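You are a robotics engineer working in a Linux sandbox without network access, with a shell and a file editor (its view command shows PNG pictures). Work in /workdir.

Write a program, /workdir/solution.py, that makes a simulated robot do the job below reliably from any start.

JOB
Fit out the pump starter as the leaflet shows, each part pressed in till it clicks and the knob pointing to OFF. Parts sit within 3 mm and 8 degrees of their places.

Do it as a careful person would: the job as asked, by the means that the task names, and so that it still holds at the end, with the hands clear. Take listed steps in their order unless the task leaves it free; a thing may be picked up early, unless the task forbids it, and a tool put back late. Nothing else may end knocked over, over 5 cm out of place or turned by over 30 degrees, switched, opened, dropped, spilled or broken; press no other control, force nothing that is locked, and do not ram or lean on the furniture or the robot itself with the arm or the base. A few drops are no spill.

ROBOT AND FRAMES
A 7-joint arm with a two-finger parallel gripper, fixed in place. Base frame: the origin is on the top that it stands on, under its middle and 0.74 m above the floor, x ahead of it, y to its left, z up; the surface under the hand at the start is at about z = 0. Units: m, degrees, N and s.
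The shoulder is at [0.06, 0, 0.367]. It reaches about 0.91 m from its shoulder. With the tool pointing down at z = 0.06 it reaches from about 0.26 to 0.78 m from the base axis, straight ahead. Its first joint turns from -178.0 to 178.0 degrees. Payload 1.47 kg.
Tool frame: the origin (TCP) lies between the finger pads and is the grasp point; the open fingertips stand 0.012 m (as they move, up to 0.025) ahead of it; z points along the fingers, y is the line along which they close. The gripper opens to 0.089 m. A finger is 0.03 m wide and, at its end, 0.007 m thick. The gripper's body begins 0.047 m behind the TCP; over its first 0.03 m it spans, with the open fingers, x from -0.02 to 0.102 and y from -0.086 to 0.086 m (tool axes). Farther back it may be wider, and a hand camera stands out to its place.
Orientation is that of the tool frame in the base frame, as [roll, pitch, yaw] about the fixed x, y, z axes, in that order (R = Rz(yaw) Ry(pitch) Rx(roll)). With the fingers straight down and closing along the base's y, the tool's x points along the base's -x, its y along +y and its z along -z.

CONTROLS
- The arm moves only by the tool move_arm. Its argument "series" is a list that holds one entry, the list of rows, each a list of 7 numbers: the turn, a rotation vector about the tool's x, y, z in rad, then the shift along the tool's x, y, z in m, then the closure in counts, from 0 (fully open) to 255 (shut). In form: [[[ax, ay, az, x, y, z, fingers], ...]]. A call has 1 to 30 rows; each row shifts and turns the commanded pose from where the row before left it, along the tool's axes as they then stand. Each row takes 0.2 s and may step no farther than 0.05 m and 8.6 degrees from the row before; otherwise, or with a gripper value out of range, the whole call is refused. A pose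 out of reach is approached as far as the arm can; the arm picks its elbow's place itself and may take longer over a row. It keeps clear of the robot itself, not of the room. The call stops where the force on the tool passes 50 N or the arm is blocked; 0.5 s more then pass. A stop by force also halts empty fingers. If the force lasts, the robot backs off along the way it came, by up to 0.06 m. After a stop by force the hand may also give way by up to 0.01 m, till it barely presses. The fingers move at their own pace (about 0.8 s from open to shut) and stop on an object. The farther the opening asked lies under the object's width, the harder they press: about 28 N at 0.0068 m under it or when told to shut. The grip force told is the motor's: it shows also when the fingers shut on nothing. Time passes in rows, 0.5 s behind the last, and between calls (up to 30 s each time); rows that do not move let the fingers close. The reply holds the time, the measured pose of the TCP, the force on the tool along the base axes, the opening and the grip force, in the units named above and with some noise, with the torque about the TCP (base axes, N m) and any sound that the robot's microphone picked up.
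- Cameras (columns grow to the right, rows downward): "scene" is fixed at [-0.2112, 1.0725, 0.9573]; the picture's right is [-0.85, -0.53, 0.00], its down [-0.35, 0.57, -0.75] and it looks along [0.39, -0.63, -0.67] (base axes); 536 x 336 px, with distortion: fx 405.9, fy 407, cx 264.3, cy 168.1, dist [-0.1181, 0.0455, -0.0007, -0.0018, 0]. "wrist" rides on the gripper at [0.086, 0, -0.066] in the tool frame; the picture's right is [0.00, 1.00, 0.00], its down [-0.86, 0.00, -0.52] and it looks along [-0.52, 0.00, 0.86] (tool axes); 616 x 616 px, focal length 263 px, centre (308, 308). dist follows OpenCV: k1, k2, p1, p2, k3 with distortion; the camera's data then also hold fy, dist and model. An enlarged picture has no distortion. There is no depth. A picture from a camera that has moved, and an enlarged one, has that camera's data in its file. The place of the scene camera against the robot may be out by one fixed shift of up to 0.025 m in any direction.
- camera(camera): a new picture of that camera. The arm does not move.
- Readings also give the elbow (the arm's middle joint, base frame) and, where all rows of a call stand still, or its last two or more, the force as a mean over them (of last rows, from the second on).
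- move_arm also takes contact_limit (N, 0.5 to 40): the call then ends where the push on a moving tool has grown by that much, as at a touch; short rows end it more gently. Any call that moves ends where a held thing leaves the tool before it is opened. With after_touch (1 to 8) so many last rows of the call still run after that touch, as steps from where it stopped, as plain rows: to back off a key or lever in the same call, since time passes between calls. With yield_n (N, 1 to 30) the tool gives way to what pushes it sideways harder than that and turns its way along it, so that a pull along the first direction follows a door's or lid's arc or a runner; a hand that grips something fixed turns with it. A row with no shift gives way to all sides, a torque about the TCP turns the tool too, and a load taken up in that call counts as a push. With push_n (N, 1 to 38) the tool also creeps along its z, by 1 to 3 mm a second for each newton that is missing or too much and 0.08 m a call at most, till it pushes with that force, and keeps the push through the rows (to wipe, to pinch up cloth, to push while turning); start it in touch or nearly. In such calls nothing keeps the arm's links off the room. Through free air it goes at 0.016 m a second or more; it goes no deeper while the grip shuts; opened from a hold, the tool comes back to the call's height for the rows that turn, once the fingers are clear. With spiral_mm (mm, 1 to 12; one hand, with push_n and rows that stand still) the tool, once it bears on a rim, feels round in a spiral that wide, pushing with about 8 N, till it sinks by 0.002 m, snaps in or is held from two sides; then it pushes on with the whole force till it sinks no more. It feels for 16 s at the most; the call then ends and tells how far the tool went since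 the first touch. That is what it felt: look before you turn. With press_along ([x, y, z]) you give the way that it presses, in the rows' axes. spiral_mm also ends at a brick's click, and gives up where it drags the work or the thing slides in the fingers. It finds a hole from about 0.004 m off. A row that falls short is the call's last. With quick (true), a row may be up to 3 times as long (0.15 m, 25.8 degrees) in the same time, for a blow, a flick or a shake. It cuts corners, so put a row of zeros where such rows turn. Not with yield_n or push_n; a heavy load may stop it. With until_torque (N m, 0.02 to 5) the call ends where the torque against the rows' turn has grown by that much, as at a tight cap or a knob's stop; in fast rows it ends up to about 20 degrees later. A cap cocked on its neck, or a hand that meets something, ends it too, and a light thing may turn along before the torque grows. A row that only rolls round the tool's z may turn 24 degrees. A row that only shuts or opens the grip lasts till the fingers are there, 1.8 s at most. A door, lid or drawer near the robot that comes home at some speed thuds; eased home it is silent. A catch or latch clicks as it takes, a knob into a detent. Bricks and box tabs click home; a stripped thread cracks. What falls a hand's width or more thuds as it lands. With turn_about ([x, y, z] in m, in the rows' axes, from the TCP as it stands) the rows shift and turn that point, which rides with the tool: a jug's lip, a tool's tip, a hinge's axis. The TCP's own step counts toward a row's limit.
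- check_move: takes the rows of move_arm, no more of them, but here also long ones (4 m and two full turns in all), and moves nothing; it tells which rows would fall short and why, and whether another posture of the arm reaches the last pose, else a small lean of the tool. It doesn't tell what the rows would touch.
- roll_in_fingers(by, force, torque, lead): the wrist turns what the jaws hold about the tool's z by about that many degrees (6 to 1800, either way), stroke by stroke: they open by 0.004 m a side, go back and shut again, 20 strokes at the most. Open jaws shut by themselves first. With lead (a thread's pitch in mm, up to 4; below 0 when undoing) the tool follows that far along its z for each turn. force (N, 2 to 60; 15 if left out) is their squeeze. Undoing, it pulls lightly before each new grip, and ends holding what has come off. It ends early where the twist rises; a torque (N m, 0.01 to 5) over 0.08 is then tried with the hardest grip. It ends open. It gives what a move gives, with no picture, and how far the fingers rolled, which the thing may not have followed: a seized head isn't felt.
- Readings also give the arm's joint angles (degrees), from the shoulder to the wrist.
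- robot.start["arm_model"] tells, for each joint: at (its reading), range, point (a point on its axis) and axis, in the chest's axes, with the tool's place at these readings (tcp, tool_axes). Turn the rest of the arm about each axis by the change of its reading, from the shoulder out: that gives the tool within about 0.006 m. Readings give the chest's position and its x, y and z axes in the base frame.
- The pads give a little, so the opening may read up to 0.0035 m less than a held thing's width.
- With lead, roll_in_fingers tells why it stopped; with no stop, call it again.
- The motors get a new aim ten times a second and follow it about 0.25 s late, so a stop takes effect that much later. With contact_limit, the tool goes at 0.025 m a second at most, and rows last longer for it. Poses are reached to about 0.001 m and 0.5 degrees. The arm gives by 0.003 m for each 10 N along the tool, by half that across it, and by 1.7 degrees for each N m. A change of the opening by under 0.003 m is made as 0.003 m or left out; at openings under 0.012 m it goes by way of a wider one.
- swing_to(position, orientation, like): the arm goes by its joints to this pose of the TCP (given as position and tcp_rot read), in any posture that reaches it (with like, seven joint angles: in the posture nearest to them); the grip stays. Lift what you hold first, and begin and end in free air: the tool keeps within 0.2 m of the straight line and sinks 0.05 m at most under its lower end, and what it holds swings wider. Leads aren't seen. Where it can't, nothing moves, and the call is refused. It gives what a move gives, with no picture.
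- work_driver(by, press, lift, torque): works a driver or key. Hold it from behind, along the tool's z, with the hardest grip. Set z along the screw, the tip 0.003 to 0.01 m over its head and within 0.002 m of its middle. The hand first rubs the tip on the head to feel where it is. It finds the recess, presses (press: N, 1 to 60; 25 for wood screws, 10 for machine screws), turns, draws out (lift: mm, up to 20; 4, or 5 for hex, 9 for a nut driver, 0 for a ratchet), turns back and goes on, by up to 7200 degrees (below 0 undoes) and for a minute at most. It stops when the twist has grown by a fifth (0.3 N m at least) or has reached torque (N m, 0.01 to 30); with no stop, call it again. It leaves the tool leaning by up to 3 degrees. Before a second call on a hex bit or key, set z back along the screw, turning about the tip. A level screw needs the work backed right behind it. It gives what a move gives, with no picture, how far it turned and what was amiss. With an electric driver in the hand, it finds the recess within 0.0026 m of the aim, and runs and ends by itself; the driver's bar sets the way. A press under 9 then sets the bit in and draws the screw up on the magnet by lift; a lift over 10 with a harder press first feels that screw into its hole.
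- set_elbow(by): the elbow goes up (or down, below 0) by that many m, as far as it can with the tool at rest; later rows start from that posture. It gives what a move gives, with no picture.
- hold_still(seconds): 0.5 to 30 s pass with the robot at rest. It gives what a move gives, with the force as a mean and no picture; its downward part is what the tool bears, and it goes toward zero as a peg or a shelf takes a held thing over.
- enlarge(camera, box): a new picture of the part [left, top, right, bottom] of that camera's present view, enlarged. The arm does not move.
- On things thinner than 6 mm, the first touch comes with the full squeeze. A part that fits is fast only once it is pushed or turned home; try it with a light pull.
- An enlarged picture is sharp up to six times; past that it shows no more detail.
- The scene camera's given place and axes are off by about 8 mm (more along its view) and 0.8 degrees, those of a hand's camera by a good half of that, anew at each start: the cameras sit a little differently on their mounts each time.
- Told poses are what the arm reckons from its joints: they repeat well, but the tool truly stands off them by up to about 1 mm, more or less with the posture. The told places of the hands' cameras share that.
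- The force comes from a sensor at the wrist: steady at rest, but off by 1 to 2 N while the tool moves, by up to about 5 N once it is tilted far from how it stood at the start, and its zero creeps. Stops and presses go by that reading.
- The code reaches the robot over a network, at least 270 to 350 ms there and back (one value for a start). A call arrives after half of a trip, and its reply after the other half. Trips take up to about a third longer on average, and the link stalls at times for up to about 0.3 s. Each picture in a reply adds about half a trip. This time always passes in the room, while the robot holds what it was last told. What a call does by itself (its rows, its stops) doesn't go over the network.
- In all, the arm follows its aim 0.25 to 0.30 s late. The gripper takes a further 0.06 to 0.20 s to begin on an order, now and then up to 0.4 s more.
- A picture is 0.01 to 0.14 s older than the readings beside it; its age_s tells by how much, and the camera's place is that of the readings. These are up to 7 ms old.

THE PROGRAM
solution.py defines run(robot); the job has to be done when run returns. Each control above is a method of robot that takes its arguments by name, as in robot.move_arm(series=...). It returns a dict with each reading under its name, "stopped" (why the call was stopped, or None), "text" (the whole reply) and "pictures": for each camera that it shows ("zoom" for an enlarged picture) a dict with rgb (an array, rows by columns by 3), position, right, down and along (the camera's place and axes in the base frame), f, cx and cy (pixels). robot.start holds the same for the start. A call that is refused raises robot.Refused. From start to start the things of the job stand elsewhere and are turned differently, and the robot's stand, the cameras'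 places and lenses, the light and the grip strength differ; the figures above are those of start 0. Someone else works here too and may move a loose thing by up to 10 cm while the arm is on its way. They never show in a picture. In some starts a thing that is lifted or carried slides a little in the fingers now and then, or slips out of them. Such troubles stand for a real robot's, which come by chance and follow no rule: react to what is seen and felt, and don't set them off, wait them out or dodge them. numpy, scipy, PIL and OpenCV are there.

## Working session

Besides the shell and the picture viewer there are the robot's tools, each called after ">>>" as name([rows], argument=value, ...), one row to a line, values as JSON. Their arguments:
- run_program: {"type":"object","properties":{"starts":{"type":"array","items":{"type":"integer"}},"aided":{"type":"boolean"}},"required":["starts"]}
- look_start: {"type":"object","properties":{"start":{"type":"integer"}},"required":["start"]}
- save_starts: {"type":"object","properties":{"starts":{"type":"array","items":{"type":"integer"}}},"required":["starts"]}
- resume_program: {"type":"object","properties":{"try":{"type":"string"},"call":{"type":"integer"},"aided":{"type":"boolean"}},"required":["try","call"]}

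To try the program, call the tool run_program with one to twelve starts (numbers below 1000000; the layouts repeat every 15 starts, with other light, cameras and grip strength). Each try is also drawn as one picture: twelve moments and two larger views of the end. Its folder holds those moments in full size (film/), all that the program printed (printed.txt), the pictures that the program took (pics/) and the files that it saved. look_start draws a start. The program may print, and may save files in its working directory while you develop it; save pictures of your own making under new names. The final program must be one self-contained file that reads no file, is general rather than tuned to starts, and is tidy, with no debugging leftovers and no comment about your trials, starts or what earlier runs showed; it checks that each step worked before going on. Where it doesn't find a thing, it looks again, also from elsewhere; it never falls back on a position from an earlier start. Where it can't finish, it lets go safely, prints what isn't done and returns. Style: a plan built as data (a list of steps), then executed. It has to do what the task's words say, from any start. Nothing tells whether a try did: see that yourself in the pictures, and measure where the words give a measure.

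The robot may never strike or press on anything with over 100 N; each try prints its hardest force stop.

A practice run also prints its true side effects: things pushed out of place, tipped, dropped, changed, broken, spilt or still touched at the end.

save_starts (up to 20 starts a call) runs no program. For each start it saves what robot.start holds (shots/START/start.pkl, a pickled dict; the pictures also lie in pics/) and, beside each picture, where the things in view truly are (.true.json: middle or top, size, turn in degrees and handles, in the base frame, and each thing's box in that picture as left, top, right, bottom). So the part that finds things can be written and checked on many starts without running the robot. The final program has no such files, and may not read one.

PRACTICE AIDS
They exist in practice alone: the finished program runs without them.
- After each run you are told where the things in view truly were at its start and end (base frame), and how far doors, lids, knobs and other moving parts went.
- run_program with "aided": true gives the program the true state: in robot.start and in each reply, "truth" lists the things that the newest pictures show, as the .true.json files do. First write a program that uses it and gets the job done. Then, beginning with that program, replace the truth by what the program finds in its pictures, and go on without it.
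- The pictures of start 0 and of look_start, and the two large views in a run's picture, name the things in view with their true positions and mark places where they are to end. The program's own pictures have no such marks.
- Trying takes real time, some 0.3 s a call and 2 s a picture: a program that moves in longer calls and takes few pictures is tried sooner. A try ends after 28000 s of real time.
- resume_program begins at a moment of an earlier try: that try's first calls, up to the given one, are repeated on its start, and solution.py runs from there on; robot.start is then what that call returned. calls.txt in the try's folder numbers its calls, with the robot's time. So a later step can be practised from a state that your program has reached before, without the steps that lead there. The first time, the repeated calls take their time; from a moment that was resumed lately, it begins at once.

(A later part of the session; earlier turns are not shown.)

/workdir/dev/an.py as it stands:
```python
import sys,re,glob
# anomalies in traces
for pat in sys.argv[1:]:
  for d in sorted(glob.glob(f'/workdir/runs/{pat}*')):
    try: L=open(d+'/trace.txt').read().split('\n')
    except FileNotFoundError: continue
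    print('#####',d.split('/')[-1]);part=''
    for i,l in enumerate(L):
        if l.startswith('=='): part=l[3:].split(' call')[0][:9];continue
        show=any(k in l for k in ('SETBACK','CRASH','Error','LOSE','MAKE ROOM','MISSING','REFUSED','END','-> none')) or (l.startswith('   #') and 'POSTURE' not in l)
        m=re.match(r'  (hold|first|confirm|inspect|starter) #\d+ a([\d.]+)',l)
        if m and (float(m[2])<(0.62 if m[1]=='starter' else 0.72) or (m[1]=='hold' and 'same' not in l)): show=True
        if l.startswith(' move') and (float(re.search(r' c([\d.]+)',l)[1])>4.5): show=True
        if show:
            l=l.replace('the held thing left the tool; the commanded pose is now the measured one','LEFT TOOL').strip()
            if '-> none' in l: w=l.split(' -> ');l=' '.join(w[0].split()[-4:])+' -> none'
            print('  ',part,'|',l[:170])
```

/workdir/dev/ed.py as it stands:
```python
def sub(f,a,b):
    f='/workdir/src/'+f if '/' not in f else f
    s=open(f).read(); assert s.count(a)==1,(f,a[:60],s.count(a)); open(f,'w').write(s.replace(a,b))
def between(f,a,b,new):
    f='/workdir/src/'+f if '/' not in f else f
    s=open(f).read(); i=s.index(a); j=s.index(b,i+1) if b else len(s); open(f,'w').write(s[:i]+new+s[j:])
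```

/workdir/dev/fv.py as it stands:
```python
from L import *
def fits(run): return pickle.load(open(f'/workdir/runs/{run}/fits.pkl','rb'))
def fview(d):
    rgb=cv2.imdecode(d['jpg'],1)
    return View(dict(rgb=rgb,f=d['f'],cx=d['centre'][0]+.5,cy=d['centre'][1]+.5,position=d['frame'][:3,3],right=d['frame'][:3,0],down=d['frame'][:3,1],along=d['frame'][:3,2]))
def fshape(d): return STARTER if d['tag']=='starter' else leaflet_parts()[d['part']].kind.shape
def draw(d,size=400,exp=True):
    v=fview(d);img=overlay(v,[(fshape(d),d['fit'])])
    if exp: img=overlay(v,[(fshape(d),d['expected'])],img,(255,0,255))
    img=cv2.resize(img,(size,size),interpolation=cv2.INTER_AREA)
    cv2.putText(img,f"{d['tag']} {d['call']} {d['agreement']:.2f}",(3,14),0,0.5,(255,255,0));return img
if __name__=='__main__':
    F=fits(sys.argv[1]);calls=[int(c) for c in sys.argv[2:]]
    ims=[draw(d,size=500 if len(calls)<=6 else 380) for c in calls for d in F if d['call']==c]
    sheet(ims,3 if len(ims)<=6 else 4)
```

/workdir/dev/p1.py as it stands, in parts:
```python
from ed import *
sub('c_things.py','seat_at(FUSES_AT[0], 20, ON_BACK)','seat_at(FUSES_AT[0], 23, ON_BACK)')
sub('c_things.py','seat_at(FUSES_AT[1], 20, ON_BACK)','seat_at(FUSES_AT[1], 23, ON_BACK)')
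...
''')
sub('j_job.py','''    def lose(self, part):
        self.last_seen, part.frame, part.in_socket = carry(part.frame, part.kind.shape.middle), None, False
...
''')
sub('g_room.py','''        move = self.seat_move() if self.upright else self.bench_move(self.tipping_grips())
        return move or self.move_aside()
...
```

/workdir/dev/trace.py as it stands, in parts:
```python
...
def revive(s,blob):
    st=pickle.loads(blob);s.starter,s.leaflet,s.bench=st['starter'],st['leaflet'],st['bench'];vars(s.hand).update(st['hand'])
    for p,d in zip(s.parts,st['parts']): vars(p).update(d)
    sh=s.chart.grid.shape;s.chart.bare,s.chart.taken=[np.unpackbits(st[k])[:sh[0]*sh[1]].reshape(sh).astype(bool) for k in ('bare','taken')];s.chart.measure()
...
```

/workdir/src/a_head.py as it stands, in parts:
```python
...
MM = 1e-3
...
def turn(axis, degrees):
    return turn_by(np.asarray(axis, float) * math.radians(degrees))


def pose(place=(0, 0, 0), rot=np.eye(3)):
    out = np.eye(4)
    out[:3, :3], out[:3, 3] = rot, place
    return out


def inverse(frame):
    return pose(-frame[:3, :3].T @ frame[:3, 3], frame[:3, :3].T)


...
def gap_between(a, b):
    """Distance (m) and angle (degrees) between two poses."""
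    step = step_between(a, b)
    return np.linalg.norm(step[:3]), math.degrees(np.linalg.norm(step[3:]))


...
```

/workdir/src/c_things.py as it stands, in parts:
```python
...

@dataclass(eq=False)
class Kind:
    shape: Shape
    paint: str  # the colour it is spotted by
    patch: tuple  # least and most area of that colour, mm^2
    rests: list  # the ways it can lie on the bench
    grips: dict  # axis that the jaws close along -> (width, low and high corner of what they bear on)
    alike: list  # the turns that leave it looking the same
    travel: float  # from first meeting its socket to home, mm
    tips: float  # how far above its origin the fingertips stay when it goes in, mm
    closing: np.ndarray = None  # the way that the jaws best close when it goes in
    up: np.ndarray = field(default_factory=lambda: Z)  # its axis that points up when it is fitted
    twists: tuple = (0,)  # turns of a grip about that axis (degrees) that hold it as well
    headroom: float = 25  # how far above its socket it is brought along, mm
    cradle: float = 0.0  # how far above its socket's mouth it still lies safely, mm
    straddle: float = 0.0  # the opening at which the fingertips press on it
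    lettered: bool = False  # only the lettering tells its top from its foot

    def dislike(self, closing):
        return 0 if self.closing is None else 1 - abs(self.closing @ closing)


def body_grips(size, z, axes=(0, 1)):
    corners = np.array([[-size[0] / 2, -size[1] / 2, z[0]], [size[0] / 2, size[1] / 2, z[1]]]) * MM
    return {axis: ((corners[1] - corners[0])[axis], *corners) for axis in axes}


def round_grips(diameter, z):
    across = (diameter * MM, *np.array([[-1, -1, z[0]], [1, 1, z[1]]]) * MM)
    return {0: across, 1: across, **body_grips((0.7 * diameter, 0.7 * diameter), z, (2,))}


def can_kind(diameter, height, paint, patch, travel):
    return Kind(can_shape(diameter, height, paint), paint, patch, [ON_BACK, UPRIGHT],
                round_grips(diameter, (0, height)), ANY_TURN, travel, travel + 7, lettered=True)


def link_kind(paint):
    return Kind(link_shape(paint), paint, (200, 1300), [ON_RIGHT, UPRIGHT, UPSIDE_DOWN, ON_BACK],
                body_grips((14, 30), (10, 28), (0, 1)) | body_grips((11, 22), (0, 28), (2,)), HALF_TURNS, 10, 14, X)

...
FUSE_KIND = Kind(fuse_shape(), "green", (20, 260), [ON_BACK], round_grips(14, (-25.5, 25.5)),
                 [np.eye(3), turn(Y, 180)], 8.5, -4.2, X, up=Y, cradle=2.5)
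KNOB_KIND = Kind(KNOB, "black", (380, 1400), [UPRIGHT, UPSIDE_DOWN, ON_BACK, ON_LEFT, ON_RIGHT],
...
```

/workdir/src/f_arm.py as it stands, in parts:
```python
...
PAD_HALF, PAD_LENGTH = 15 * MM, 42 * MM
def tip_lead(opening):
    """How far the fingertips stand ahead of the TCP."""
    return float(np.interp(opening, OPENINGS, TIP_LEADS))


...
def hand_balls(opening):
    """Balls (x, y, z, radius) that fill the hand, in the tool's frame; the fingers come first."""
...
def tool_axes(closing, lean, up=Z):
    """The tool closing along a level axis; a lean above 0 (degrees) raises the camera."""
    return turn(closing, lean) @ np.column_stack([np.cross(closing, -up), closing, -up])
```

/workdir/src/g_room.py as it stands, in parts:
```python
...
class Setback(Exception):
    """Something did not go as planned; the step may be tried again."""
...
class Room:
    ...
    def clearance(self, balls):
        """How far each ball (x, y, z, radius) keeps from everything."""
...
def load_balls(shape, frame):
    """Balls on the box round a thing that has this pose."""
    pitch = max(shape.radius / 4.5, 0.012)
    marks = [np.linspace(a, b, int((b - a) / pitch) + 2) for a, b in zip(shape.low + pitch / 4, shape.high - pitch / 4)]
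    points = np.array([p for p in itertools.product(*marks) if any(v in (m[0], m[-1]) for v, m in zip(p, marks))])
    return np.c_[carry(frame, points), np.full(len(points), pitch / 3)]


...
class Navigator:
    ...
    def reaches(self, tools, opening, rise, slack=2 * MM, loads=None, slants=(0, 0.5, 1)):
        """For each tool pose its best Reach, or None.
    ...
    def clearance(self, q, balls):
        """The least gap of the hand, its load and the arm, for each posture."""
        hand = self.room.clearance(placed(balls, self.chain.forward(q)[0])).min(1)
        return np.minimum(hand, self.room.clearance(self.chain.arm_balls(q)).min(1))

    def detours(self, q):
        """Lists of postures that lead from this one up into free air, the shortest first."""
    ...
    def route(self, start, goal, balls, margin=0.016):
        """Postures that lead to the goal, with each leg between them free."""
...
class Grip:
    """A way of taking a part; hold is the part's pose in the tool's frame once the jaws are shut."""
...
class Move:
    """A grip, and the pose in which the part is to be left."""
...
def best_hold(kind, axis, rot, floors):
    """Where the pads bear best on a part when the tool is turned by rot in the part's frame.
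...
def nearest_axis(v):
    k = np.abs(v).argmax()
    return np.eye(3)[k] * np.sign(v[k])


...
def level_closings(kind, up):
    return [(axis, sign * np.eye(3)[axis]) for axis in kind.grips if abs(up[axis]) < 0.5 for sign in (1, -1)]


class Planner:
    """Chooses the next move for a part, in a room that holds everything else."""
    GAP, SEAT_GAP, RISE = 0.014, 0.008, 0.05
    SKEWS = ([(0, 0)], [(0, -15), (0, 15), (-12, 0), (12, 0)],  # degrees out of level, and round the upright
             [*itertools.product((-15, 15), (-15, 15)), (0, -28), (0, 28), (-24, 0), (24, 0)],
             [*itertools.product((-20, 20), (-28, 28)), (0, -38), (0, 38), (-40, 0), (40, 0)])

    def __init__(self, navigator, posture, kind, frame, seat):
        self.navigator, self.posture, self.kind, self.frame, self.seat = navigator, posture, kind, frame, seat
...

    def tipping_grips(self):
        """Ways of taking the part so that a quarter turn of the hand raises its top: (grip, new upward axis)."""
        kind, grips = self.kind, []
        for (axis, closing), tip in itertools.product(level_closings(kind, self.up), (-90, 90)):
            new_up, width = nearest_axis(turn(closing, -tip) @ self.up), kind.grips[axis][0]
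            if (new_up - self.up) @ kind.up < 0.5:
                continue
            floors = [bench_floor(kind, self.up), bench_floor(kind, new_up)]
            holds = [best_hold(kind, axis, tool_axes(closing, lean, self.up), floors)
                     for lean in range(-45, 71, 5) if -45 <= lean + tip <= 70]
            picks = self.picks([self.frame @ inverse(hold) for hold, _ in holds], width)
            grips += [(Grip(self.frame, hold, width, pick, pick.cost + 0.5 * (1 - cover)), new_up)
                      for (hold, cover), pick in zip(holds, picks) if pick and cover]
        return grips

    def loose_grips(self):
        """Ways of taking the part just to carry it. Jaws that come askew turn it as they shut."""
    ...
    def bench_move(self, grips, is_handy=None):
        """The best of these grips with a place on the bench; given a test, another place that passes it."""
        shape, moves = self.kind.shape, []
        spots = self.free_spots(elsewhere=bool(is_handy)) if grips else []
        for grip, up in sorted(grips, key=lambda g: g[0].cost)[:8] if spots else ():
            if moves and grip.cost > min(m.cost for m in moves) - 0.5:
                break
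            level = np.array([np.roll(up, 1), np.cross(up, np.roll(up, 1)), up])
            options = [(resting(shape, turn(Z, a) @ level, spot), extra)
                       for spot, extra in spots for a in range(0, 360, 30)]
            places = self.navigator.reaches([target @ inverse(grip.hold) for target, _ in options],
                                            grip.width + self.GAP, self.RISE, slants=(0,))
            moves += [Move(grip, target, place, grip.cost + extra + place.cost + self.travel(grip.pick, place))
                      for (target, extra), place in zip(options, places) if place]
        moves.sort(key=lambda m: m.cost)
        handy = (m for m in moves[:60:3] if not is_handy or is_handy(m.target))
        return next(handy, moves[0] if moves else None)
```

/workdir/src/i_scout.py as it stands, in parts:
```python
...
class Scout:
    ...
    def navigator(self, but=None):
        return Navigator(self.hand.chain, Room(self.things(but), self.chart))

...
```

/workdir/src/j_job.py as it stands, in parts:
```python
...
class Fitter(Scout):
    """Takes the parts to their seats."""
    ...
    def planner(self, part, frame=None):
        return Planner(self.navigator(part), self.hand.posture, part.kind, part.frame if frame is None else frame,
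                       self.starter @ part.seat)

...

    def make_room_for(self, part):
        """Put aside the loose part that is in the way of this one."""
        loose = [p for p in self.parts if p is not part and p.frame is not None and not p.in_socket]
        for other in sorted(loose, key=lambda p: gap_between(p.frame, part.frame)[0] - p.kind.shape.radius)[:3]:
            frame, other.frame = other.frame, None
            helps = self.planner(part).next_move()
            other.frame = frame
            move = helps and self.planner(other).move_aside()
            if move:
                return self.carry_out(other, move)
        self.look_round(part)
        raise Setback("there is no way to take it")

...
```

```bash
cd /workdir/dev; python3 an.py 017
```

```text
##### 017_start11
   first fus | 8.3:6 8.4:7 8.4:5 8.4:9 -> none
   second fu | 1.9:34 1.9:40 1.8:42 1.8:44 -> none
   second fu | hold #418 a0.98 s0.55 a0 0.64 w14.0 [-0.86 -0.11 0.27 0.08 1.50 -0.05]
   cover | starter #629 a0.51 s0.46 [-0.39 0.47 0.03 -0.00 -0.00 -0.02]
   knob | 9.0:2 9.0:9 -> none
   knob | 8.7:2 8.4:8 -> none
   knob | #688 t1025 move_arm the tool went since the first touch: [-0.0001, 0.0006, -0.0001] F [2.3, 1.7, 5.7]
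   knob | 0.5:19 -1.5:21 -2.8:21 -4.3:24 -> none
   knob | hold #698 a0.70 s0.71 a0 0.22 w25.6 [-2.14 -0.15 -4.13 -0.20 -5.78 0.04]
   knob | END undone [] calls 728 t 1077.4
##### 017_start12
   start cap | #73 t99 swing_to stopped: LEFT TOOL F [1.1, 1.1, -1.2]
   start cap | SETBACK #73 fit the start capacitor the arm stopped on its way (LEFT TOOL)
   start cap | LOSE start capacitor #73 [0.61 0.15 0.11]
   start cap | #74 t100 swing_to stopped: LEFT TOOL F [1.4, 1.1, -1.1]
   start cap | SETBACK #74 fit the start capacitor the arm stopped on its way (LEFT TOOL)
   start cap | hold #106 a0.98 s0.66 a0 0.40 w35.6 [0.41 0.07 5.53 0.01 2.76 0.00]
   run capac | #184 t266 move_arm stopped in row 6: LEFT TOOL F [-0.1, 0.2, 0.3]
   run capac | SETBACK #184 fit the run capacitor it did not come up freely
   run capac | LOSE run capacitor #184 [0.63 0.19 0.05]
   overload  | hold #335 a1.00 s0.55 a0 0.29 w26.0 [-1.11 0.05 5.07 0.01 -0.67 0.01]
   cover | starter #627 a0.53 s0.46 [-0.07 0.03 0.07 -0.01 0.01 -0.05]
   knob | END undone [] calls 681 t 971.8
##### 017_start13
   second fu | 8.9:0 7.3:2 7.2:9 -> none
   cover | starter #590 a0.48 s0.48 [-0.09 -0.21 0.02 0.00 -0.01 -0.02]
   knob | END undone [] calls 645 t 901.1
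##### 017_start14
   run capac | hold #135 a1.00 s0.64 a0 0.24 w50.0 [-0.25 -0.01 10.74 -0.20 0.00 0.10]
   relay | hold #235 a1.00 s0.55 a0 0.65 w29.9 [-1.50 -0.04 -0.51 0.14 -5.23 -0.46]
   relay | SETBACK #235 fit the relay it has turned too far in the fingers
   relay | #241 t350 move_arm stopped in row 29: FORCE F [0.2, -0.8, 0.6]
   relay | LOSE relay #243 [0.6  0.27 0.01]
   overload  | #332 t488 swing_to stopped: LEFT TOOL F [3.7, -6.2, 0.1]
   overload  | SETBACK #332 fit the overload trip the arm stopped on its way (LEFT TOOL)
   overload  | LOSE overload trip #332 [0.49 0.18 0.06]
   overload  | #346 t510 swing_to stopped: LEFT TOOL F [0.4, 0.1, 0.0]
   overload  | SETBACK #346 fit the overload trip the arm stopped on its way (LEFT TOOL)
   overload  | LOSE overload trip #346 [0.44 0.25 0.11]
   overload  | hold #362 a0.99 s0.51 a0 0.56 w25.9 [-1.75 -0.02 1.86 -0.04 0.57 -0.03]
   second fu | 8.6:0 6.7:0 6.7:8(4) -> none
   yellow li | hold #569 a1.00 s0.67 a0 0.47 w29.9 [-0.08 -0.03 1.46 0.03 -0.28 -0.03]
   yellow li | #583 t848 move_arm stopped in row 5: LEFT TOOL F [0.4, -0.3, 0.2]
   yellow li | SETBACK #583 fit the yellow link plug it did not come up freely
   yellow li | LOSE yellow link plug #583 [0.64 0.19 0.05]
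   red link  | #632 t914 swing_to stopped: LEFT TOOL F [2.1, -2.0, -0.6]
   red link  | SETBACK #632 fit the red link plug the arm stopped on its way (LEFT TOOL)
   red link  | LOSE red link plug #632 [0.39 0.29 0.05]
   cover | hold #730 a0.98 s0.55 a0 0.18 w15.8 [1.28 0.25 4.16 -0.20 0.27 -0.00]
   knob | 0.9:21(5) 0.6:23 -1.4:23 -3.7:23 -> none
   knob | hold #787 a0.96 s0.72 a0 0.23 w25.9 [0.12 -0.01 -4.36 0.07 -0.53 0.06]
   knob | END undone [] calls 811 t 1163.3
##### 017_start32
   start cap | #84 t124 move_arm stopped in row 6: LEFT TOOL F [0.0, 0.5, 0.1]
   start cap | SETBACK #84 fit the start capacitor it did not come up freely
   start cap | LOSE start capacitor #84 [0.52 0.4  0.05]
   run capac | #137 t193 move_arm stopped in row 5: LEFT TOOL F [-0.5, -0.2, -0.4]
   run capac | SETBACK #137 fit the run capacitor it did not come up freely
   run capac | LOSE run capacitor #137 [0.36 0.3  0.06]
   second fu | 2.6:40 2.6:43 2.6:44 2.6:48 -> none
   red link  | hold #572 a1.00 s0.59 a0 0.35 w28.1 [1.79 0.10 2.68 -0.03 3.42 0.16]
   cover | starter #669 a0.52 s0.45 [0.45 -0.01 -0.12 0.04 -0.01 0.12]
   knob | 8.6:1 8.4:8 -> none
   knob | END undone [] calls 736 t 1050.7
##### 017_start33
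   start cap | REFUSED swing_to it found no way there; nothing moved
   start cap | hold #74 a0.97 s1.00 a0 0.81 w36.0 [4.54 0.03 -1.53 -0.05 -1.26 0.02]
   second fu | LOSE second fuse #391 [0.17 0.09 0.01]
   second fu | confirm #391 a0.00 s0.88 [0.00 0.00 0.00 0.00 -0.00 0.00]
   second fu | SETBACK #391 fit the second fuse it is not where it was
   cover | starter #663 a0.56 s0.44 [-0.25 -0.09 -0.17 0.02 0.04 0.10]
   knob | END undone [] calls 722 t 1052.0
##### 017_start34
   second fu | hold #368 a0.98 s0.41 a0 0.52 w14.1 [-2.32 0.04 -0.76 -0.04 -6.28 -0.07]
   second fu | 3.0:32(5) 2.9:37(4) 2.9:40 2.7:45 -> none
   second fu | 3.0:31(4) 2.9:37 2.8:41(4) 2.7:44 -> none
   second fu | 2.8:31 2.8:37 2.6:41 2.6:45 -> none
   second fu | 2.8:36(4) 2.8:41 2.8:42 2.7:47 -> none
   second fu | 2.8:40 2.8:44 2.8:43 2.8:45 -> none
   second fu | SETBACK #488 fit the second fuse it does not go home
   second fu | 2.8:35 2.7:41(4) 2.7:42 2.7:44 -> none
   second fu | 2.6:35 2.5:43(6) 2.5:43 2.5:45 -> none
   second fu | 2.9:34 2.7:41 2.6:42 2.6:47 -> none
   second fu | 2.7:41(4) 2.7:44 2.7:43 2.7:46 -> none
   second fu | 2.9:35(4) 2.7:41 2.6:42 2.6:47 -> none
   second fu | 2.7:41 2.6:44 2.6:43 2.6:46 -> none
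   second fu | SETBACK #632 fit the second fuse it does not go home
   second fu | 2.9:34 2.8:41(5) 2.7:42 2.7:45 -> none
   second fu | 3.0:41 2.9:43 2.9:43 2.9:46 -> none
   second fu | 2.9:40 2.8:44 2.8:43 2.8:46 -> none
   second fu | 2.8:31 2.9:37 2.9:41 2.8:44 -> none
   second fu | 2.9:37 2.9:41 2.8:44 2.8:46 -> none
   second fu | 2.9:33 2.8:38 2.7:43 2.6:44 -> none
   second fu | SETBACK #768 fit the second fuse it does not go home
   second fu | 2.9:34 2.8:41(5) 2.8:41 2.7:45 -> none
   second fu | 2.6:35 2.5:41(4) 2.5:42 2.5:45 -> none
   second fu | 2.8:33 2.8:37 2.7:43 2.6:45 -> none
   second fu | 2.8:41(4) 2.9:44 2.9:43 2.9:44 -> none
   second fu | 2.8:32 2.7:37 2.8:41 2.7:45 -> none
   second fu | 2.9:34(5) 2.8:38 2.8:40 2.8:45(4) -> none
   second fu | SETBACK #900 fit the second fuse it does not go home
   second fu | 2.7:37 2.6:41(4) 2.7:42 2.7:46 -> none
   second fu | 2.8:30(5) 2.8:36(4) 2.7:39 2.6:46(5) -> none
   second fu | 2.9:41 2.8:44 2.8:43 2.8:46 -> none
   second fu | 2.8:37(4) 2.9:40 2.8:44 2.8:45 -> none
   second fu | 2.6:37(5) 2.9:40 2.8:44 2.8:45 -> none
   second fu | 2.8:34 2.7:41(4) 2.7:41 2.8:47(4) -> none
   second fu | SETBACK #1052 fit the second fuse it does not go home
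   second fu | 2.9:41(4) 2.8:44 2.8:43 2.8:44 -> none
   second fu | 2.9:31 2.8:37(4) 2.8:42(5) 2.7:44 -> none
   second fu | 2.7:40 2.7:44 2.7:43 2.7:46 -> none
   second fu | 3.1:31 3.0:36(4) 3.0:39 2.9:45(4) -> none
   second fu | 2.8:37 2.9:40 2.8:44 2.8:46 -> none
   second fu | 2.9:41(4) 2.9:44 2.9:43 2.9:46 -> none
   second fu | SETBACK #1191 fit the second fuse it does not go home
   second fu | 2.8:32 2.8:38(4) 2.8:42(4) 2.7:45 -> none
   second fu | 2.7:34 2.8:41 2.8:42 2.7:47 -> none
   second fu | 2.8:30 2.8:37 2.7:41 2.7:45(4) -> none
   second fu | 2.7:41 2.7:43 2.7:44 2.7:46 -> none
   second fu | 2.8:41 2.8:44 2.8:43 2.8:45 -> none
   second fu | 2.6:44 2.6:43 2.6:44 2.6:47 -> none
   second fu | SETBACK #1337 fit the second fuse it does not go home
   second fu | 2.8:44(4) 2.8:43 2.7:44 2.7:46 -> none
   second fu | 2.6:42(5) 2.6:42 2.6:44 2.5:45 -> none
   second fu | 3.1:28 3.1:35(4) 3.0:38 2.7:44(4) -> none
   second fu | 2.7:34 2.8:41(5) 2.8:41 2.7:45 -> none
   second fu | 2.8:41 2.7:44 2.7:43 2.7:46 -> none
   second fu | 2.8:31(5) 2.7:35 2.8:40 2.7:44 -> none
   second fu | SETBACK #1476 fit the second fuse it does not go home
   second fu | END undone ['fit the second fuse', 'fit the blue link plug', 'fit the yellow link plug', 'fit the red link plug', 'lay the knob ready', 'fit the cover', 'fit the knob, po
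##### 017_start37
   run capac | 2.8:30 0.8:30 -1.7:30 -4.0:30 -> none
   run capac | hold #188 a0.50 s0.31 a0 0.05 w27.5 same
   run capac | SETBACK #188 fit the run capacitor it has shifted in the fingers
   run capac | #194 t265 move_arm stopped in row 1: FORCE F [-0.2, -0.3, 1.0]
   run capac | LOSE run capacitor #196 [0.6  0.25 0.  ]
   relay | hold #274 a1.00 s0.52 a0 0.15 w22.1 [-0.17 -0.03 3.42 -0.00 0.09 -0.09]
   overload  | SETBACK #314 fit the overload trip it has turned too far in the fingers
   overload  | #317 t442 move_arm stopped in row 28: FORCE F [0.2, -0.8, 0.5]
   overload  | LOSE overload trip #319 [0.72 0.37 0.01]
   second fu | #441 t623 move_arm stopped in row 6: LEFT TOOL F [0.6, -0.4, -0.3]
   second fu | SETBACK #441 fit the second fuse it did not come up freely
   second fu | LOSE second fuse #441 [0.78 0.3  0.06]
   second fu | hold #479 a0.97 s0.45 a0 0.29 w13.9 [-0.88 0.06 -2.84 -0.03 3.31 0.10]
   yellow li | #602 t857 swing_to stopped: LEFT TOOL F [-0.1, 2.5, 0.1]
   yellow li | SETBACK #602 fit the yellow link plug the arm stopped on its way (LEFT TOOL)
   yellow li | LOSE yellow link plug #602 [0.56 0.22 0.08]
   red link  | hold #718 a1.00 s0.40 a0 0.27 w13.9 [-0.15 -0.02 2.16 0.01 -0.41 -0.02]
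   knob | 8.6:-0 8.5:10 -> none
   knob | 0.9:20 -1.3:23 -2.5:23 -4.5:27 -> none
   knob | hold #819 a0.98 s0.70 a0 0.28 w25.8 [0.90 -0.00 -4.53 0.10 -0.27 -0.14]
   knob | SETBACK #822 fit the knob, pointing to OFF there is no room to press on it
   knob | SETBACK #822 fit the knob, pointing to OFF there is no room to press on it
   knob | SETBACK #822 fit the knob, pointing to OFF there is no room to press on it
   knob | SETBACK #822 fit the knob, pointing to OFF there is no room to press on it
   knob | SETBACK #822 fit the knob, pointing to OFF there is no room to press on it
   knob | SETBACK #822 fit the knob, pointing to OFF there is no room to press on it
   knob | SETBACK #822 fit the knob, pointing to OFF there is no room to press on it
   knob | SETBACK #822 fit the knob, pointing to OFF there is no room to press on it
   knob | END undone ['fit the knob, pointing to OFF', 'take the hand clear'] calls 823 t 1178.1
```

```bash
cd /workdir/dev; sed -n '/== second fuse/,$p' ../runs/017_start34/trace.txt | cut -c1-220 | head -18; for r in 11 32; do sed -n '/== second fuse/,/== blue/p' ../runs/017_start$r/trace.txt | cut -c1-220 | tail -9; done;  sed -n '/== run cap/,/== relay/p' ../runs/017_start37/trace.txt | cut -c1-200 | sed -n 7,18p; c=$(grep -m2 -A30 '== second fuse' ../runs/017_start34/trace.txt | grep -oE '(starter|inspect) #[0-9]+' | head -2 | grep -oE '[0-9]+'); python3 fv.py 017_start34 368 $c
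```

```text
== second fuse call 328
 move #333 SEAT -38>-38 w14 skew0 c2.7 from [ 0.2  -0.02] to [ 0.47 -0.06]
  confirm #339 a0.97 s1.00 [-0.35 0.13 -0.48 -0.03 0.02 0.02]
  first #343 a0.96 s0.60 a0 0.96 w14.1 [-0.16 -0.13 -0.78 0.07 0.07 0.10]
  hold #349 a0.92 s0.60 a0 0.92 w14.1 same
  hold #352 a0.97 s0.60 a0 0.97 w14.1 same
  starter #353 a0.82 s0.57 [0.87 0.89 -0.17 -0.01 0.04 -0.03]
  press #354 from [-0.07 0.30 11.25 0.07 -0.32 -0.09]
     8.4:0 6.7:0 5.5:6 5.0:10 2.7:9 1.3:12 1.3:20 1.0:24 0.8:28 0.7:36 0.7:41 0.6:45 -> CLICK [-0.27 0.20 0.65 0.31 -1.22 -0.06] F [0.3 0.4 0.1]
  hold #368 a0.98 s0.41 a0 0.52 w14.1 [-2.32 0.04 -0.76 -0.04 -6.28 -0.07]
  inspect #371 a0.81 s0.87 [0.07 -0.09 3.39 3.27 -3.25 0.20]
  press #376 from [-0.28 0.08 12.80 -0.04 -0.22 0.13]
     10.6:-0 7.4:-1 5.3:-1 3.4:0 3.3:7 3.3:12 3.2:19(5) 3.2:21 3.0:28(4) 3.0:32(5) 2.9:37(4) 2.9:40 2.7:45 -> none [-0.68 -0.02 3.20 0.37 -1.77 0.03] F [ 0.4 -0.4  2.7]
  inspect #393 a0.91 s0.91 [1.65 0.46 4.76 2.24 -2.06 2.37]
  press #403 from [-0.18 -0.22 12.50 0.12 -0.07 0.03]
     10.1:-0 7.6:-1 5.0:-0 3.4:2 3.3:8 3.2:15(5) 3.2:18 3.1:24 3.0:27 3.0:31(4) 2.9:37 2.8:41(4) 2.7:44 -> none [-0.88 -0.22 3.10 0.01 -2.38 -0.16] F [-0.9  0.1  3.4]
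  inspect #420 a0.86 s0.89 [1.69 0.50 4.45 1.38 -1.24 2.98]
  press #424 from [0.12 -0.22 12.10 0.10 0.02 0.13]
  starter #399 a0.98 s0.41 [-0.27 0.50 -0.07 0.00 -0.03 0.02]
  press #402 from [0.36 0.04 11.15 -0.19 0.04 0.03]
     8.8:0 6.3:1 5.9:5 5.1:9 4.6:11 2.7:12 2.0:16 2.0:22 2.0:25 1.9:31(4) 1.9:34 1.9:40 1.8:42 1.8:44 -> none [-0.44 -0.06 1.85 -0.59 -0.90 0.27] F [0.2 0.2 0.6]
  hold #418 a0.98 s0.55 a0 0.64 w14.0 [-0.86 -0.11 0.27 0.08 1.50 -0.05]
  inspect #421 a0.98 s0.82 [-0.14 0.46 0.74 -1.87 0.00 0.11]
  press #426 from [0.13 0.11 12.10 0.13 0.19 0.03]
     9.8:-0 7.6:-0 4.3:0 3.1:2 3.1:7 2.7:11(4) 0.6:10* -> CLICK [-0.07 -0.29 0.40 -0.25 -0.37 -0.07] F [-0.8  0.5  1.1]
  inspect #437 a0.98 s0.75 [-0.27 -0.11 -0.08 0.72 0.03 -0.24]
== blue link plug call 437
  starter #385 a0.78 s0.34 [0.10 -0.41 -0.09 0.00 -0.01 -0.06]
  press #390 from [-0.10 -0.03 11.27 -0.41 0.17 -0.13]
     9.1:0 6.1:1 5.8:5 5.2:9 4.3:11 4.1:17 2.8:18 2.7:24 2.7:27 2.6:33 2.6:39(4) 2.6:42 2.6:40 2.6:43 2.6:44 2.6:48 -> none [0.10 -0.93 2.87 1.05 -0.92 0.10] F [-0.6  0.3  0. ]
  hold #408 a0.99 s0.68 a0 0.99 w50.8 same
  inspect #411 a1.00 s0.79 [0.51 -0.62 2.67 -0.27 -0.27 0.24]
  press #416 from [-0.00 0.16 12.69 0.02 0.09 0.02]
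     9.5:-0 7.6:0 5.5:0 3.0:0 2.7:7 2.6:10 1.8:10 -0.1:12* -> CLICK [2.00 2.36 -0.01 0.28 -0.49 0.02] F [-0.1  0.1  1.1]
  inspect #428 a0.97 s0.83 [0.19 -0.72 0.21 0.70 0.71 -0.56]
== blue link plug call 428
  confirm #154 a0.91 s1.00 [0.61 0.00 0.20 0.02 0.07 -0.01]
  first #158 a0.96 s0.57 a0 0.96 w27.5 [-0.96 0.22 0.24 -0.02 -0.01 0.00]
  hold #162 a0.97 s0.57 a0 0.97 w27.5 same
  hold #165 a0.97 s0.57 a0 0.97 w27.5 same
  starter #166 a0.95 s0.60 [0.19 -0.09 -0.04 0.05 -0.02 0.04]
  press #171 from [-0.04 -0.22 18.69 -0.10 0.09 0.01]
     16.5:0 13.9:0 12.6:3 11.3:8 10.8:11 6.9:7 6.0:10 5.6:16 5.1:19 4.4:24(4) 4.1:28 2.8:30 0.8:30 -1.7:30 -4.0:30 -> none [-0.94 0.08 -4.01 0.11 -1.53 0.00] F [0.7 0.  1. ]
  hold #188 a0.50 s0.31 a0 0.05 w27.5 same
  SETBACK #188 fit the run capacitor it has shifted in the fingers
   #194 t265 move_arm stopped in row 1: FORCE F [-0.2, -0.3, 1.0]
  LOSE run capacitor #196 [0.6  0.25 0.  ]
 move #199 SEAT -0>-0 w28 skew0 c0.2 from [0.6  0.25] to [0.46 0.03]
```

View /tmp/a.png

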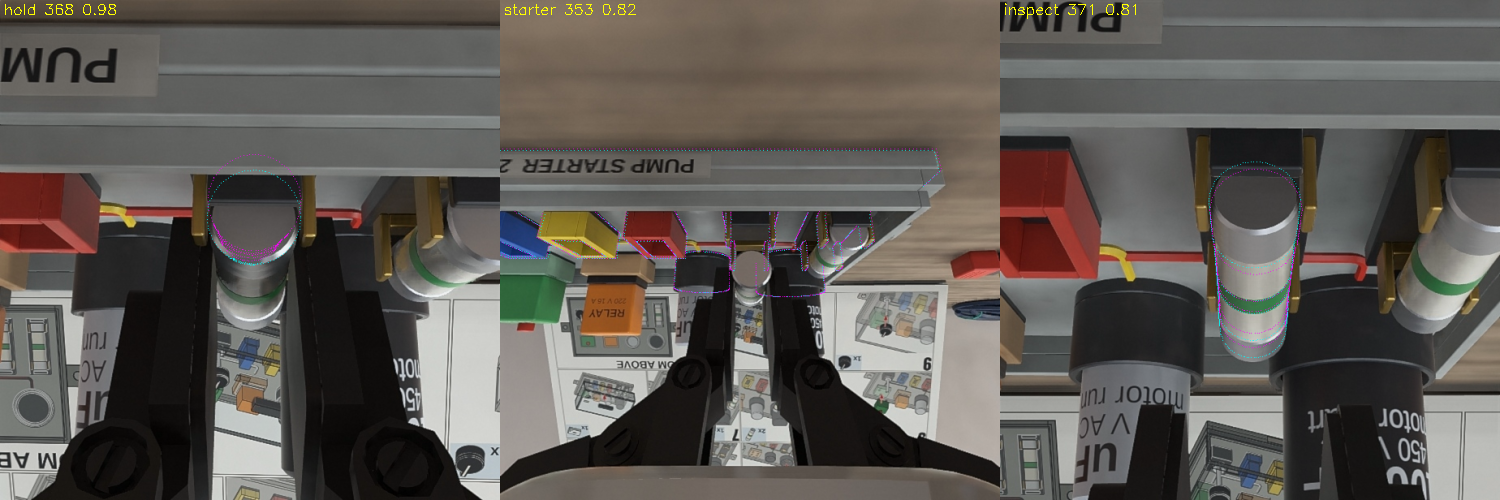

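```bash
cd /workdir/dev; cat > p2.py <<'EOF'
from ed import *
between('g_room.py','class Planner:','    def tipping_grips','''@dataclass
class Seating:
    """A hold with which a part can be put home, and the hand's way there."""
    hold: np.ndarray
    width: float
    place: Reach
    cost: float


@dataclass
class Planner:
    """Chooses the next move for a part, in a room that holds everything else."""
    navigator: Navigator
    posture: np.ndarray
    kind: Kind
    frame: np.ndarray
    seat: np.ndarray
    known_seatings: list = field(default_factory=list)

    GAP, SEAT_GAP, RISE = 0.014, 0.008, 0.05
    LEAN_COSTS = {0: 0, 12: 0.1, 25: 0.4, 38: 0.9, -12: 0.4, -25: 1.2, -38: 2}  # a low camera judges depth badly
    SKEWS = ([(0, 0)], [(0, -15), (0, 15), (-12, 0), (12, 0)],  # degrees out of level, and round the upright
             [*itertools.product((-15, 15), (-15, 15)), (0, -28), (0, 28), (-24, 0), (24, 0)],
             [*itertools.product((-20, 20), (-28, 28)), (0, -38), (0, 38), (-40, 0), (40, 0)])

    @property
    def up(self):
        """The part's axis that points upward."""
        return nearest_axis(self.frame[2, :3])

    @property
    def upright(self):
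        return self.up @ self.kind.up > 0.5

    def next_move(self):
        """To the seat if it stands upright, else stand it up; failing that, to a roomier place."""
        move = self.seat_move() if self.upright else self.bench_move(self.tipping_grips())
        return (move or self.move_aside(self.is_handy) or (self.upright and self.seat_move(np.inf))
                or self.move_aside(lambda frame: True))

    def move_aside(self, is_handy):
        return self.bench_move([(grip, self.up) for grip in self.loose_grips()], is_handy)

    def is_handy(self, frame):
        """Whether the part, left in that pose, could be taken a step further."""
        there = replace(self, frame=frame)
        return bool(there.seat_move() if there.upright else there.tipping_grips())

    def picks(self, tools, width):
        loads = np.array([load_balls(self.kind.shape, self.frame)] * len(tools))
        found = self.navigator.reaches(tools, width + self.GAP, self.RISE, loads=loads)
        return found if any(found) else self.navigator.reaches(tools, width + self.SEAT_GAP, self.RISE, MM, loads)

    def travel(self, pick, place):
        return 0.12 * np.abs(pick.posture - self.posture).max() + 0.2 * np.abs(place.posture - pick.posture).max()

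    def seatings(self):
        """The holds that suit the seat, the best first; each is as deep as the socket allows."""
        kind, found = self.kind, self.known_seatings
        if found:
            return found
        for (axis, closing), lean in itertools.product(level_closings(kind, kind.up), self.LEAN_COSTS):
            width, rot = kind.grips[axis][0], tool_axes(closing, lean, kind.up)
            for tips in kind.tips + np.array([0, 2, 4]):
                hold, cover = best_hold(kind, axis, rot, [(kind.up, tips * MM)])
                holds = [hold @ pose(rot=turn(kind.up, twist)) for twist in kind.twists]
                places = self.navigator.reaches([self.seat @ inverse(h) for h in holds], width + self.SEAT_GAP,
                                                (kind.travel + kind.headroom) * MM, 0.2 * MM, slants=(0,))
                cost = self.LEAN_COSTS[lean] + kind.dislike(closing) + (tips - kind.tips) / 20
                found += [Seating(h, width, place, cost + place.cost + abs(twist) / 100)
                          for h, twist, place in zip(holds, kind.twists, places) if place and cover]
                if any(places):
                    break
        found.sort(key=lambda s: s.cost)
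        return found

    def seat_move(self, slack=1.3):
        """The best move to the seat, with a hold that costs at most slack more than the best of all."""
        kind, moves = self.kind, []
        sources = [f for f in (self.frame @ pose(rot=a) for a in kind.alike) if f[2, :3] @ kind.up > 0.9]
        for seating in self.seatings() if sources else ():
            if seating.cost > min([self.seatings()[0].cost + slack] + [m.cost - 0.1 for m in moves]):
                break
            picks = self.picks([source @ inverse(seating.hold) for source in sources], seating.width)
            moves += [Move(Grip(source, seating.hold, seating.width, pick, pick.cost), self.seat, seating.place,
                           seating.cost + pick.cost + self.travel(pick, seating.place), to_seat=True)
                      for source, pick in zip(sources, picks) if pick]
        return min(moves, key=lambda m: m.cost, default=None)

    def press_reach(self):
        """How to set the fingertips on the top of a part that stands in its socket."""
        kind, up = self.kind, self.kind.up
        top = up * max((solid.corners @ up).max() for solid in kind.shape.solids if solid.paint == kind.paint)
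        closings = [X, -X] if kind.straddle else [turn(up, a) @ X for a in range(0, 360, 30)]
        for leans in ((0,), (-15, 15), (-30, 30)):
            tools = [self.seat @ pose(top, tool_axes(closing, lean, up))
                     @ pose([PAD_HALF * np.sign(lean), 0, -tip_lead(kind.straddle)])
                     for closing in closings for lean in leans]
            found = self.navigator.reaches(tools, kind.straddle, kind.travel * MM + 0.025, 0.2 * MM, slants=(0,))
            if any(found):
                return min(filter(None, found), key=lambda reach: reach.cost + self.travel(reach, reach))
        raise Setback("there is no room to press on it")

''')
sub('g_room.py','''        handy = (m for m in moves[:60:3] if not is_handy or is_handy(m.target))
        return next(handy, moves[0] if moves else None)''','''        return next((m for m in moves[:90:3] if not is_handy or is_handy(m.target)), None)''')
sub('c_things.py','''    closing: np.ndarray = None  # the way that the jaws best close when it goes in
''','''    closing: np.ndarray = None  # the way that the jaws best close when it goes in; its length is how much that counts
''')
sub('c_things.py','''else 1 - abs(self.closing @ closing)''','''else np.linalg.norm(np.cross(self.closing, closing))''')
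sub('c_things.py','8.5, -4.2, X, up=Y','8.5, -4.2, 3 * Z, up=Y')
sub('j_job.py','move = helps and self.planner(other).move_aside()','move = helps and self.planner(other).move_aside(partial(self.is_apart, other, part))')
sub('j_job.py','''    def make_room_for(self, part):''','''    @staticmethod
    def is_apart(part, other, frame):
        """Whether the part in that pose would leave the hand room at the other one."""
        return gap_between(frame, other.frame)[0] > part.kind.shape.radius + 0.1

    def make_room_for(self, part):''')
EOF
python3 p2.py; cat > t17.py <<'EOF'
from L import *
class R: pass
exec(open('trace.py').read().split("def revive")[1].split("def resumed")[0].join(["def revive",""]))
def checks(run): return pickle.load(open(f'/workdir/runs/{run}/check.pkl','rb'))
def fitter(run,call=None,k=0):
    r=R();r.start=pickle.load(open(f'/workdir/runs/{run}/first.pkl','rb'));s=Fitter(r);C=checks(run)
    revive(s,([c for c in C if c[0]==call][-1] if call else C[k])[2]);return s
def lean(T): return '%.0f'%math.degrees(math.asin(np.clip(T[2,0],-1,1)))
def simulate(s,verbose=True):
    line=[]
    for p in s.parts:
        if p.frame is None: line.append(p.name[:6]+' MISSING');p.frame=s.starter@p.seat;continue
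        out=[];t0=time.time()
        for k in range(5):
            try:
                m=s.planner(p).next_move()
                if not m: out.append('NONE');break
                r1=s.navigator().route(s.hand.posture,m.grip.pick.posture,hand_balls(m.grip.pick.opening))
                r2=s.navigator(p).route(m.grip.pick.posture,m.place.posture,np.vstack([hand_balls(m.grip.width),load_balls(p.kind.shape,m.grip.hold)]))
            except Setback as e: out.append('FAIL '+str(e));break
            sk=gap_between(m.grip.pick.tool@m.grip.hold,m.grip.source)[1]
            out.append((f"S{lean(m.place.tool)}w{m.grip.width*1e3:.0f}" if m.to_seat else 'a' if nearest_axis(m.target[2,:3])@nearest_axis(p.frame[2,:3])>.5 else 't')+('k%.0f'%sk if sk>1 else '')+(f'(c{m.cost:.1f})' if m.cost>4 else ''))
            p.frame=m.target;s.hand.posture=m.place.posture
            if m.to_seat: p.fitted=True;break
        else: out.append('LOOP')
        p.frame=s.starter@p.seat
        try: pr=s.planner(p).press_reach();out+=['P'+lean(pr.tool)] if abs(float(lean(pr.tool)))>1 else []
        except Setback: out.append('NOPRESS')
        line.append(','.join(out)+('[%.0fs]'%(time.time()-t0) if time.time()-t0>12 else ''))
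    return ' | '.join(line)
if __name__=='__main__':
    for pat in sys.argv[1:]:
      for d in sorted(glob.glob(f'/workdir/runs/{pat}*')):
        run=d.split('/')[-1];print(run[4:],simulate(fitter(run)),flush=True)
EOF
export OMP_NUM_THREADS=1; (python3 t17.py 016 017_start1[12] > /tmp/o1.txt 2>&1 &) ; python3 t17.py 017_start1[34] 017_start3 > /tmp/o2.txt 2>&1; sleep 20; cat /tmp/o1.txt /tmp/o2.txt
```

```text
Traceback (most recent call last):
  File "/workdir/dev/t17.py", line 34, in <module>
    run=d.split('/')[-1];print(run[4:],simulate(fitter(run)),flush=True)
                                       ~~~~~~~~^^^^^^^^^^^^^
  File "/workdir/dev/t17.py", line 27, in simulate
    try: pr=s.planner(p).press_reach();out+=['P'+lean(pr.tool)] if abs(float(lean(pr.tool)))>1 else []
            ~~~~~~~~~~~~~~~~~~~~~~~~^^
  File "/workdir/src/g_room.py", line 347, in press_reach
    top = up * max((solid.corners @ up).max() for solid in kind.shape.solids if solid.paint == kind.paint)
               ~~~^^^^^^^^^^^^^^^^^^^^^^^^^^^^^^^^^^^^^^^^^^^^^^^^^^^^^^^^^^^^^^^^^^^^^^^^^^^^^^^^^^^^^^^^
ValueError: max() iterable argument is empty
Traceback (most recent call last):
  File "/workdir/dev/t17.py", line 34, in <module>
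    run=d.split('/')[-1];print(run[4:],simulate(fitter(run)),flush=True)
                                       ~~~~~~~~^^^^^^^^^^^^^
  File "/workdir/dev/t17.py", line 27, in simulate
    try: pr=s.planner(p).press_reach();out+=['P'+lean(pr.tool)] if abs(float(lean(pr.tool)))>1 else []
            ~~~~~~~~~~~~~~~~~~~~~~~~^^
  File "/workdir/src/g_room.py", line 347, in press_reach
    top = up * max((solid.corners @ up).max() for solid in kind.shape.solids if solid.paint == kind.paint)
               ~~~^^^^^^^^^^^^^^^^^^^^^^^^^^^^^^^^^^^^^^^^^^^^^^^^^^^^^^^^^^^^^^^^^^^^^^^^^^^^^^^^^^^^^^^^
ValueError: max() iterable argument is empty
```

```bash
cd /workdir/dev; python3 - <<'EOF'
from ed import *
sub('g_room.py','''top = up * max((solid.corners @ up).max() for solid in kind.shape.solids if solid.paint == kind.paint)''','''top = up * ((kind.shape.solids[0] if kind.straddle else kind.shape).corners @ up).max()''')
EOF
export OMP_NUM_THREADS=1; (python3 t17.py 016 017_start1[12] > /tmp/o1.txt 2>&1 &) ; python3 t17.py 017_start1[34] 017_start3 > /tmp/o2.txt 2>&1; sleep 20; cat /tmp/o1.txt /tmp/o2.txt
```

```text
start30 t,S-0w36 | t,S0w28 | t,S0w22 | t,S12w26 | S-25w51 | S-12w51 | a,t,S25w30,P-15 | ak15,t,S-12w14,P-15 | a,t,S-12w14 | a,S38w15 | a,S-25w26,P-15
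start7 t,S-0w36 | t,S-0w28 | t,S0w22 | ak12,t,S-0w26 | ak28,S25w51 | S-12w51 | t,S-12w30 | a,a,a,t,S-0w14 | t,S-0w14 | S12w15 | S25w26,P-15
start8 t,S-0w36 | t,S-0w28 | t,S-0w22 | t,S0w26 | S25w51 | S-0w51 | t,S12w30 | a,t,S-0w14 | a,t,S-0w14 | S0w15 | S25w26
start9 a,t,S-0w36 | t,S0w28 | t,S-0w22 | t,S-0w26 | S25w51 | S-12w51 | t,S0w30 | a,t,S-0w14 | a,t,S-0w14 | S12w15 | S-12w26
start11 t,S-0w36 | t,S0w28 | a,t,S0w22 | ak24,t,S0w26 | S25w51 | ak38(c4.2),S-0w51 | t,S-0w30 | t,S-0w14 | t,S-0w14 | S0w15 | S-12w26
start12 t,S-0w36 | a,t,S-0w28 | t,S-0w22 | t,S-0w26 | S25w51 | S0w51 | t,S0w30 | t,S-0w14 | t,S-0w14 | S0w15 | S38w26
start13 t,S0w36 | t,S-0w28 | a,t,S0w22 | t,S0w26 | S25w51 | S-0w51 | t,S-0w30 | t,S-0w14 | a,t,S-0w14 | S-0w15 | S-12w26
start14 t,S0w36 | a,t,S0w28 | a,t,S0w22 | t,S-0w26 | S-25w51 | S0w51 | t,S-0w30 | t,S-0w14 | t,S-0w14 | S25w15 | ak15,S-0w26
start32 t,S0w36 | t,S-0w28 | a,t,S0w22 | t,S0w26 | S-25w51 | S25w51 | a,t,S-0w30 | t,S-0w14 | a,t,S-0w14 | S25w15 | S12w26
start33 a,t(c4.0),S0w36 | a,t,S-0w28 | t,S-0w22 | t,S-0w26 | S25w51 | FAIL there is no free way for the arm | FAIL there is no free way for the arm | a,t,S-0w14 | t,S0w14 | S12w15 | S-0w26
start34 t,S12w36 | t,S0w28 | t,S-0w22 | t,S-0w26 | S25w51 | a,S-12w51 | t,S0w30 | t,S-0w14 | t,S-0w14 | S25w15 | S-0w26
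start37 t,S-0w36 | a,t,S-0w28 | t,S-0w22 | ak12,t,S-0w26 | S-25w51 | ak38,S-0w51 | t,S-12w30 | a,a,t,S-0w14 | t,S-0w14 | S12w15 | S25w26,P-15
```

```bash
cd /workdir/dev; cat > t18.py <<'EOF'
from t17 import *
s=fitter('017_start33')
for p in s.parts[:4]: p.frame=s.starter@p.seat
p=s.parts[4];m=s.planner(p).next_move();p.frame=m.target;q0=m.place.posture
p=s.parts[5];print(p.frame[:3,3]);s.hand.posture=q0;m=s.planner(p).next_move();print(m.to_seat,np.degrees(q0).round(),np.degrees(m.grip.pick.posture).round(),np.degrees(m.place.posture).round())
for nav,a,b,balls in ((s.navigator(),q0,m.grip.pick.posture,hand_balls(m.grip.pick.opening)),(s.navigator(p),m.grip.pick.posture,m.place.posture,np.vstack([hand_balls(m.grip.width),load_balls(p.kind.shape,m.grip.hold)]))):
    try: print(len(nav.route(a,b,balls)))
    except Setback as e: print(e)
    print('ends',nav.clearance(np.array([a,b]),balls)*1e3)
    for q in (a,b):
        D=nav.detours(q)[-1];print([np.degrees(d).round() for d in D]);print([ (nav.clearance(np.linspace(u,v,12),balls)*1e3).round().tolist() for u,v in zip([q]+D,D)])
EOF
python3 t18.py
```

```text
[0.17 0.09 0.01]
False [-45.  13.  -0. 155.  -0.  13.  90.] [ 39.  10.   0. 159.   2.  47.   1.] [-15.  22.   1. 138.  11.  55.   7.]
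3
ends [31.9   3.88]
[array([-45.,   4.,  -0., 155.,  -0.,  21.,  90.]), array([-45.,  -4.,   0., 152.,  -0.,  32.,  90.]), array([-45., -12.,   0., 144.,  -0.,  48.,  90.]), array([-45., -10.,   0., 110.,   0.,  80.,  90.])]
[[32.0, 35.0, 39.0, 40.0, 41.0, 41.0, 42.0, 44.0, 44.0, 43.0, 43.0, 43.0], [43.0, 43.0, 44.0, 45.0, 46.0, 46.0, 47.0, 48.0, 49.0, 50.0, 51.0, 52.0], [52.0, 55.0, 57.0, 60.0, 62.0, 65.0, 67.0, 70.0, 73.0, 75.0, 78.0, 81.0], [81.0, 90.0, 99.0, 109.0, 118.0, 127.0, 132.0, 137.0, 141.0, 146.0, 150.0, 150.0]]
[array([ 38.,   0.,  -0., 160.,   2.,  56.,   1.]), array([ 39.,  -3.,  -0., 151.,   2.,  68.,   2.]), array([ 39.,  -3.,  -0., 134.,   2.,  85.,   2.]), array([ 39., -10.,   0., 110.,   0.,  80.,   1.])]
[[4.0, 4.0, 4.0, 4.0, 4.0, 4.0, 4.0, 4.0, 4.0, 6.0, 8.0, 11.0], [11.0, 16.0, 19.0, 15.0, 12.0, 8.0, 5.0, 1.0, -2.0, -5.0, -8.0, -11.0], [-11.0, -18.0, -25.0, -31.0, -37.0, -43.0, -49.0, -55.0, -58.0, -58.0, -58.0, -58.0], [-58.0, -58.0, -58.0, -58.0, -58.0, -58.0, -58.0, -58.0, -58.0, -58.0, -58.0, -58.0]]
2
ends [ 6.61 50.  ]
[array([ 38.,   0.,  -0., 160.,   2.,  56.,   1.]), array([ 39.,  -3.,  -0., 151.,   2.,  68.,   2.]), array([ 39.,  -3.,  -0., 134.,   2.,  85.,   2.]), array([ 39., -10.,   0., 110.,   0.,  80.,   1.])]
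[[7.0, 7.0, 7.0, 7.0, 7.0, 7.0, 7.0, 7.0, 7.0, 7.0, 9.0, 11.0], [11.0, 16.0, 19.0, 15.0, 12.0, 8.0, 5.0, 1.0, -2.0, -5.0, -8.0, -11.0], [-11.0, -18.0, -25.0, -31.0, -37.0, -43.0, -49.0, -55.0, -58.0, -58.0, -58.0, -58.0], [-58.0, -58.0, -58.0, -58.0, -58.0, -58.0, -58.0, -58.0, -58.0, -58.0, -58.0, -58.0]]
[array([-15.,  15.,   0., 139.,  10.,  62.,   8.]), array([-15.,  10.,   0., 134.,  10.,  71.,  10.]), array([-14.,   8.,   0., 122.,   9.,  86.,  12.]), array([-14., -10.,   0., 110.,   0.,  80.,   7.])]
[[50.0, 54.0, 57.0, 61.0, 65.0, 68.0, 72.0, 75.0, 79.0, 81.0, 84.0, 86.0], [86.0, 87.0, 89.0, 90.0, 92.0, 93.0, 95.0, 96.0, 98.0, 99.0, 100.0, 101.0], [101.0, 103.0, 105.0, 106.0, 108.0, 110.0, 112.0, 113.0, 115.0, 117.0, 119.0, 121.0], [121.0, 123.0, 126.0, 127.0, 126.0, 125.0, 125.0, 125.0, 126.0, 127.0, 128.0, 130.0]]
```

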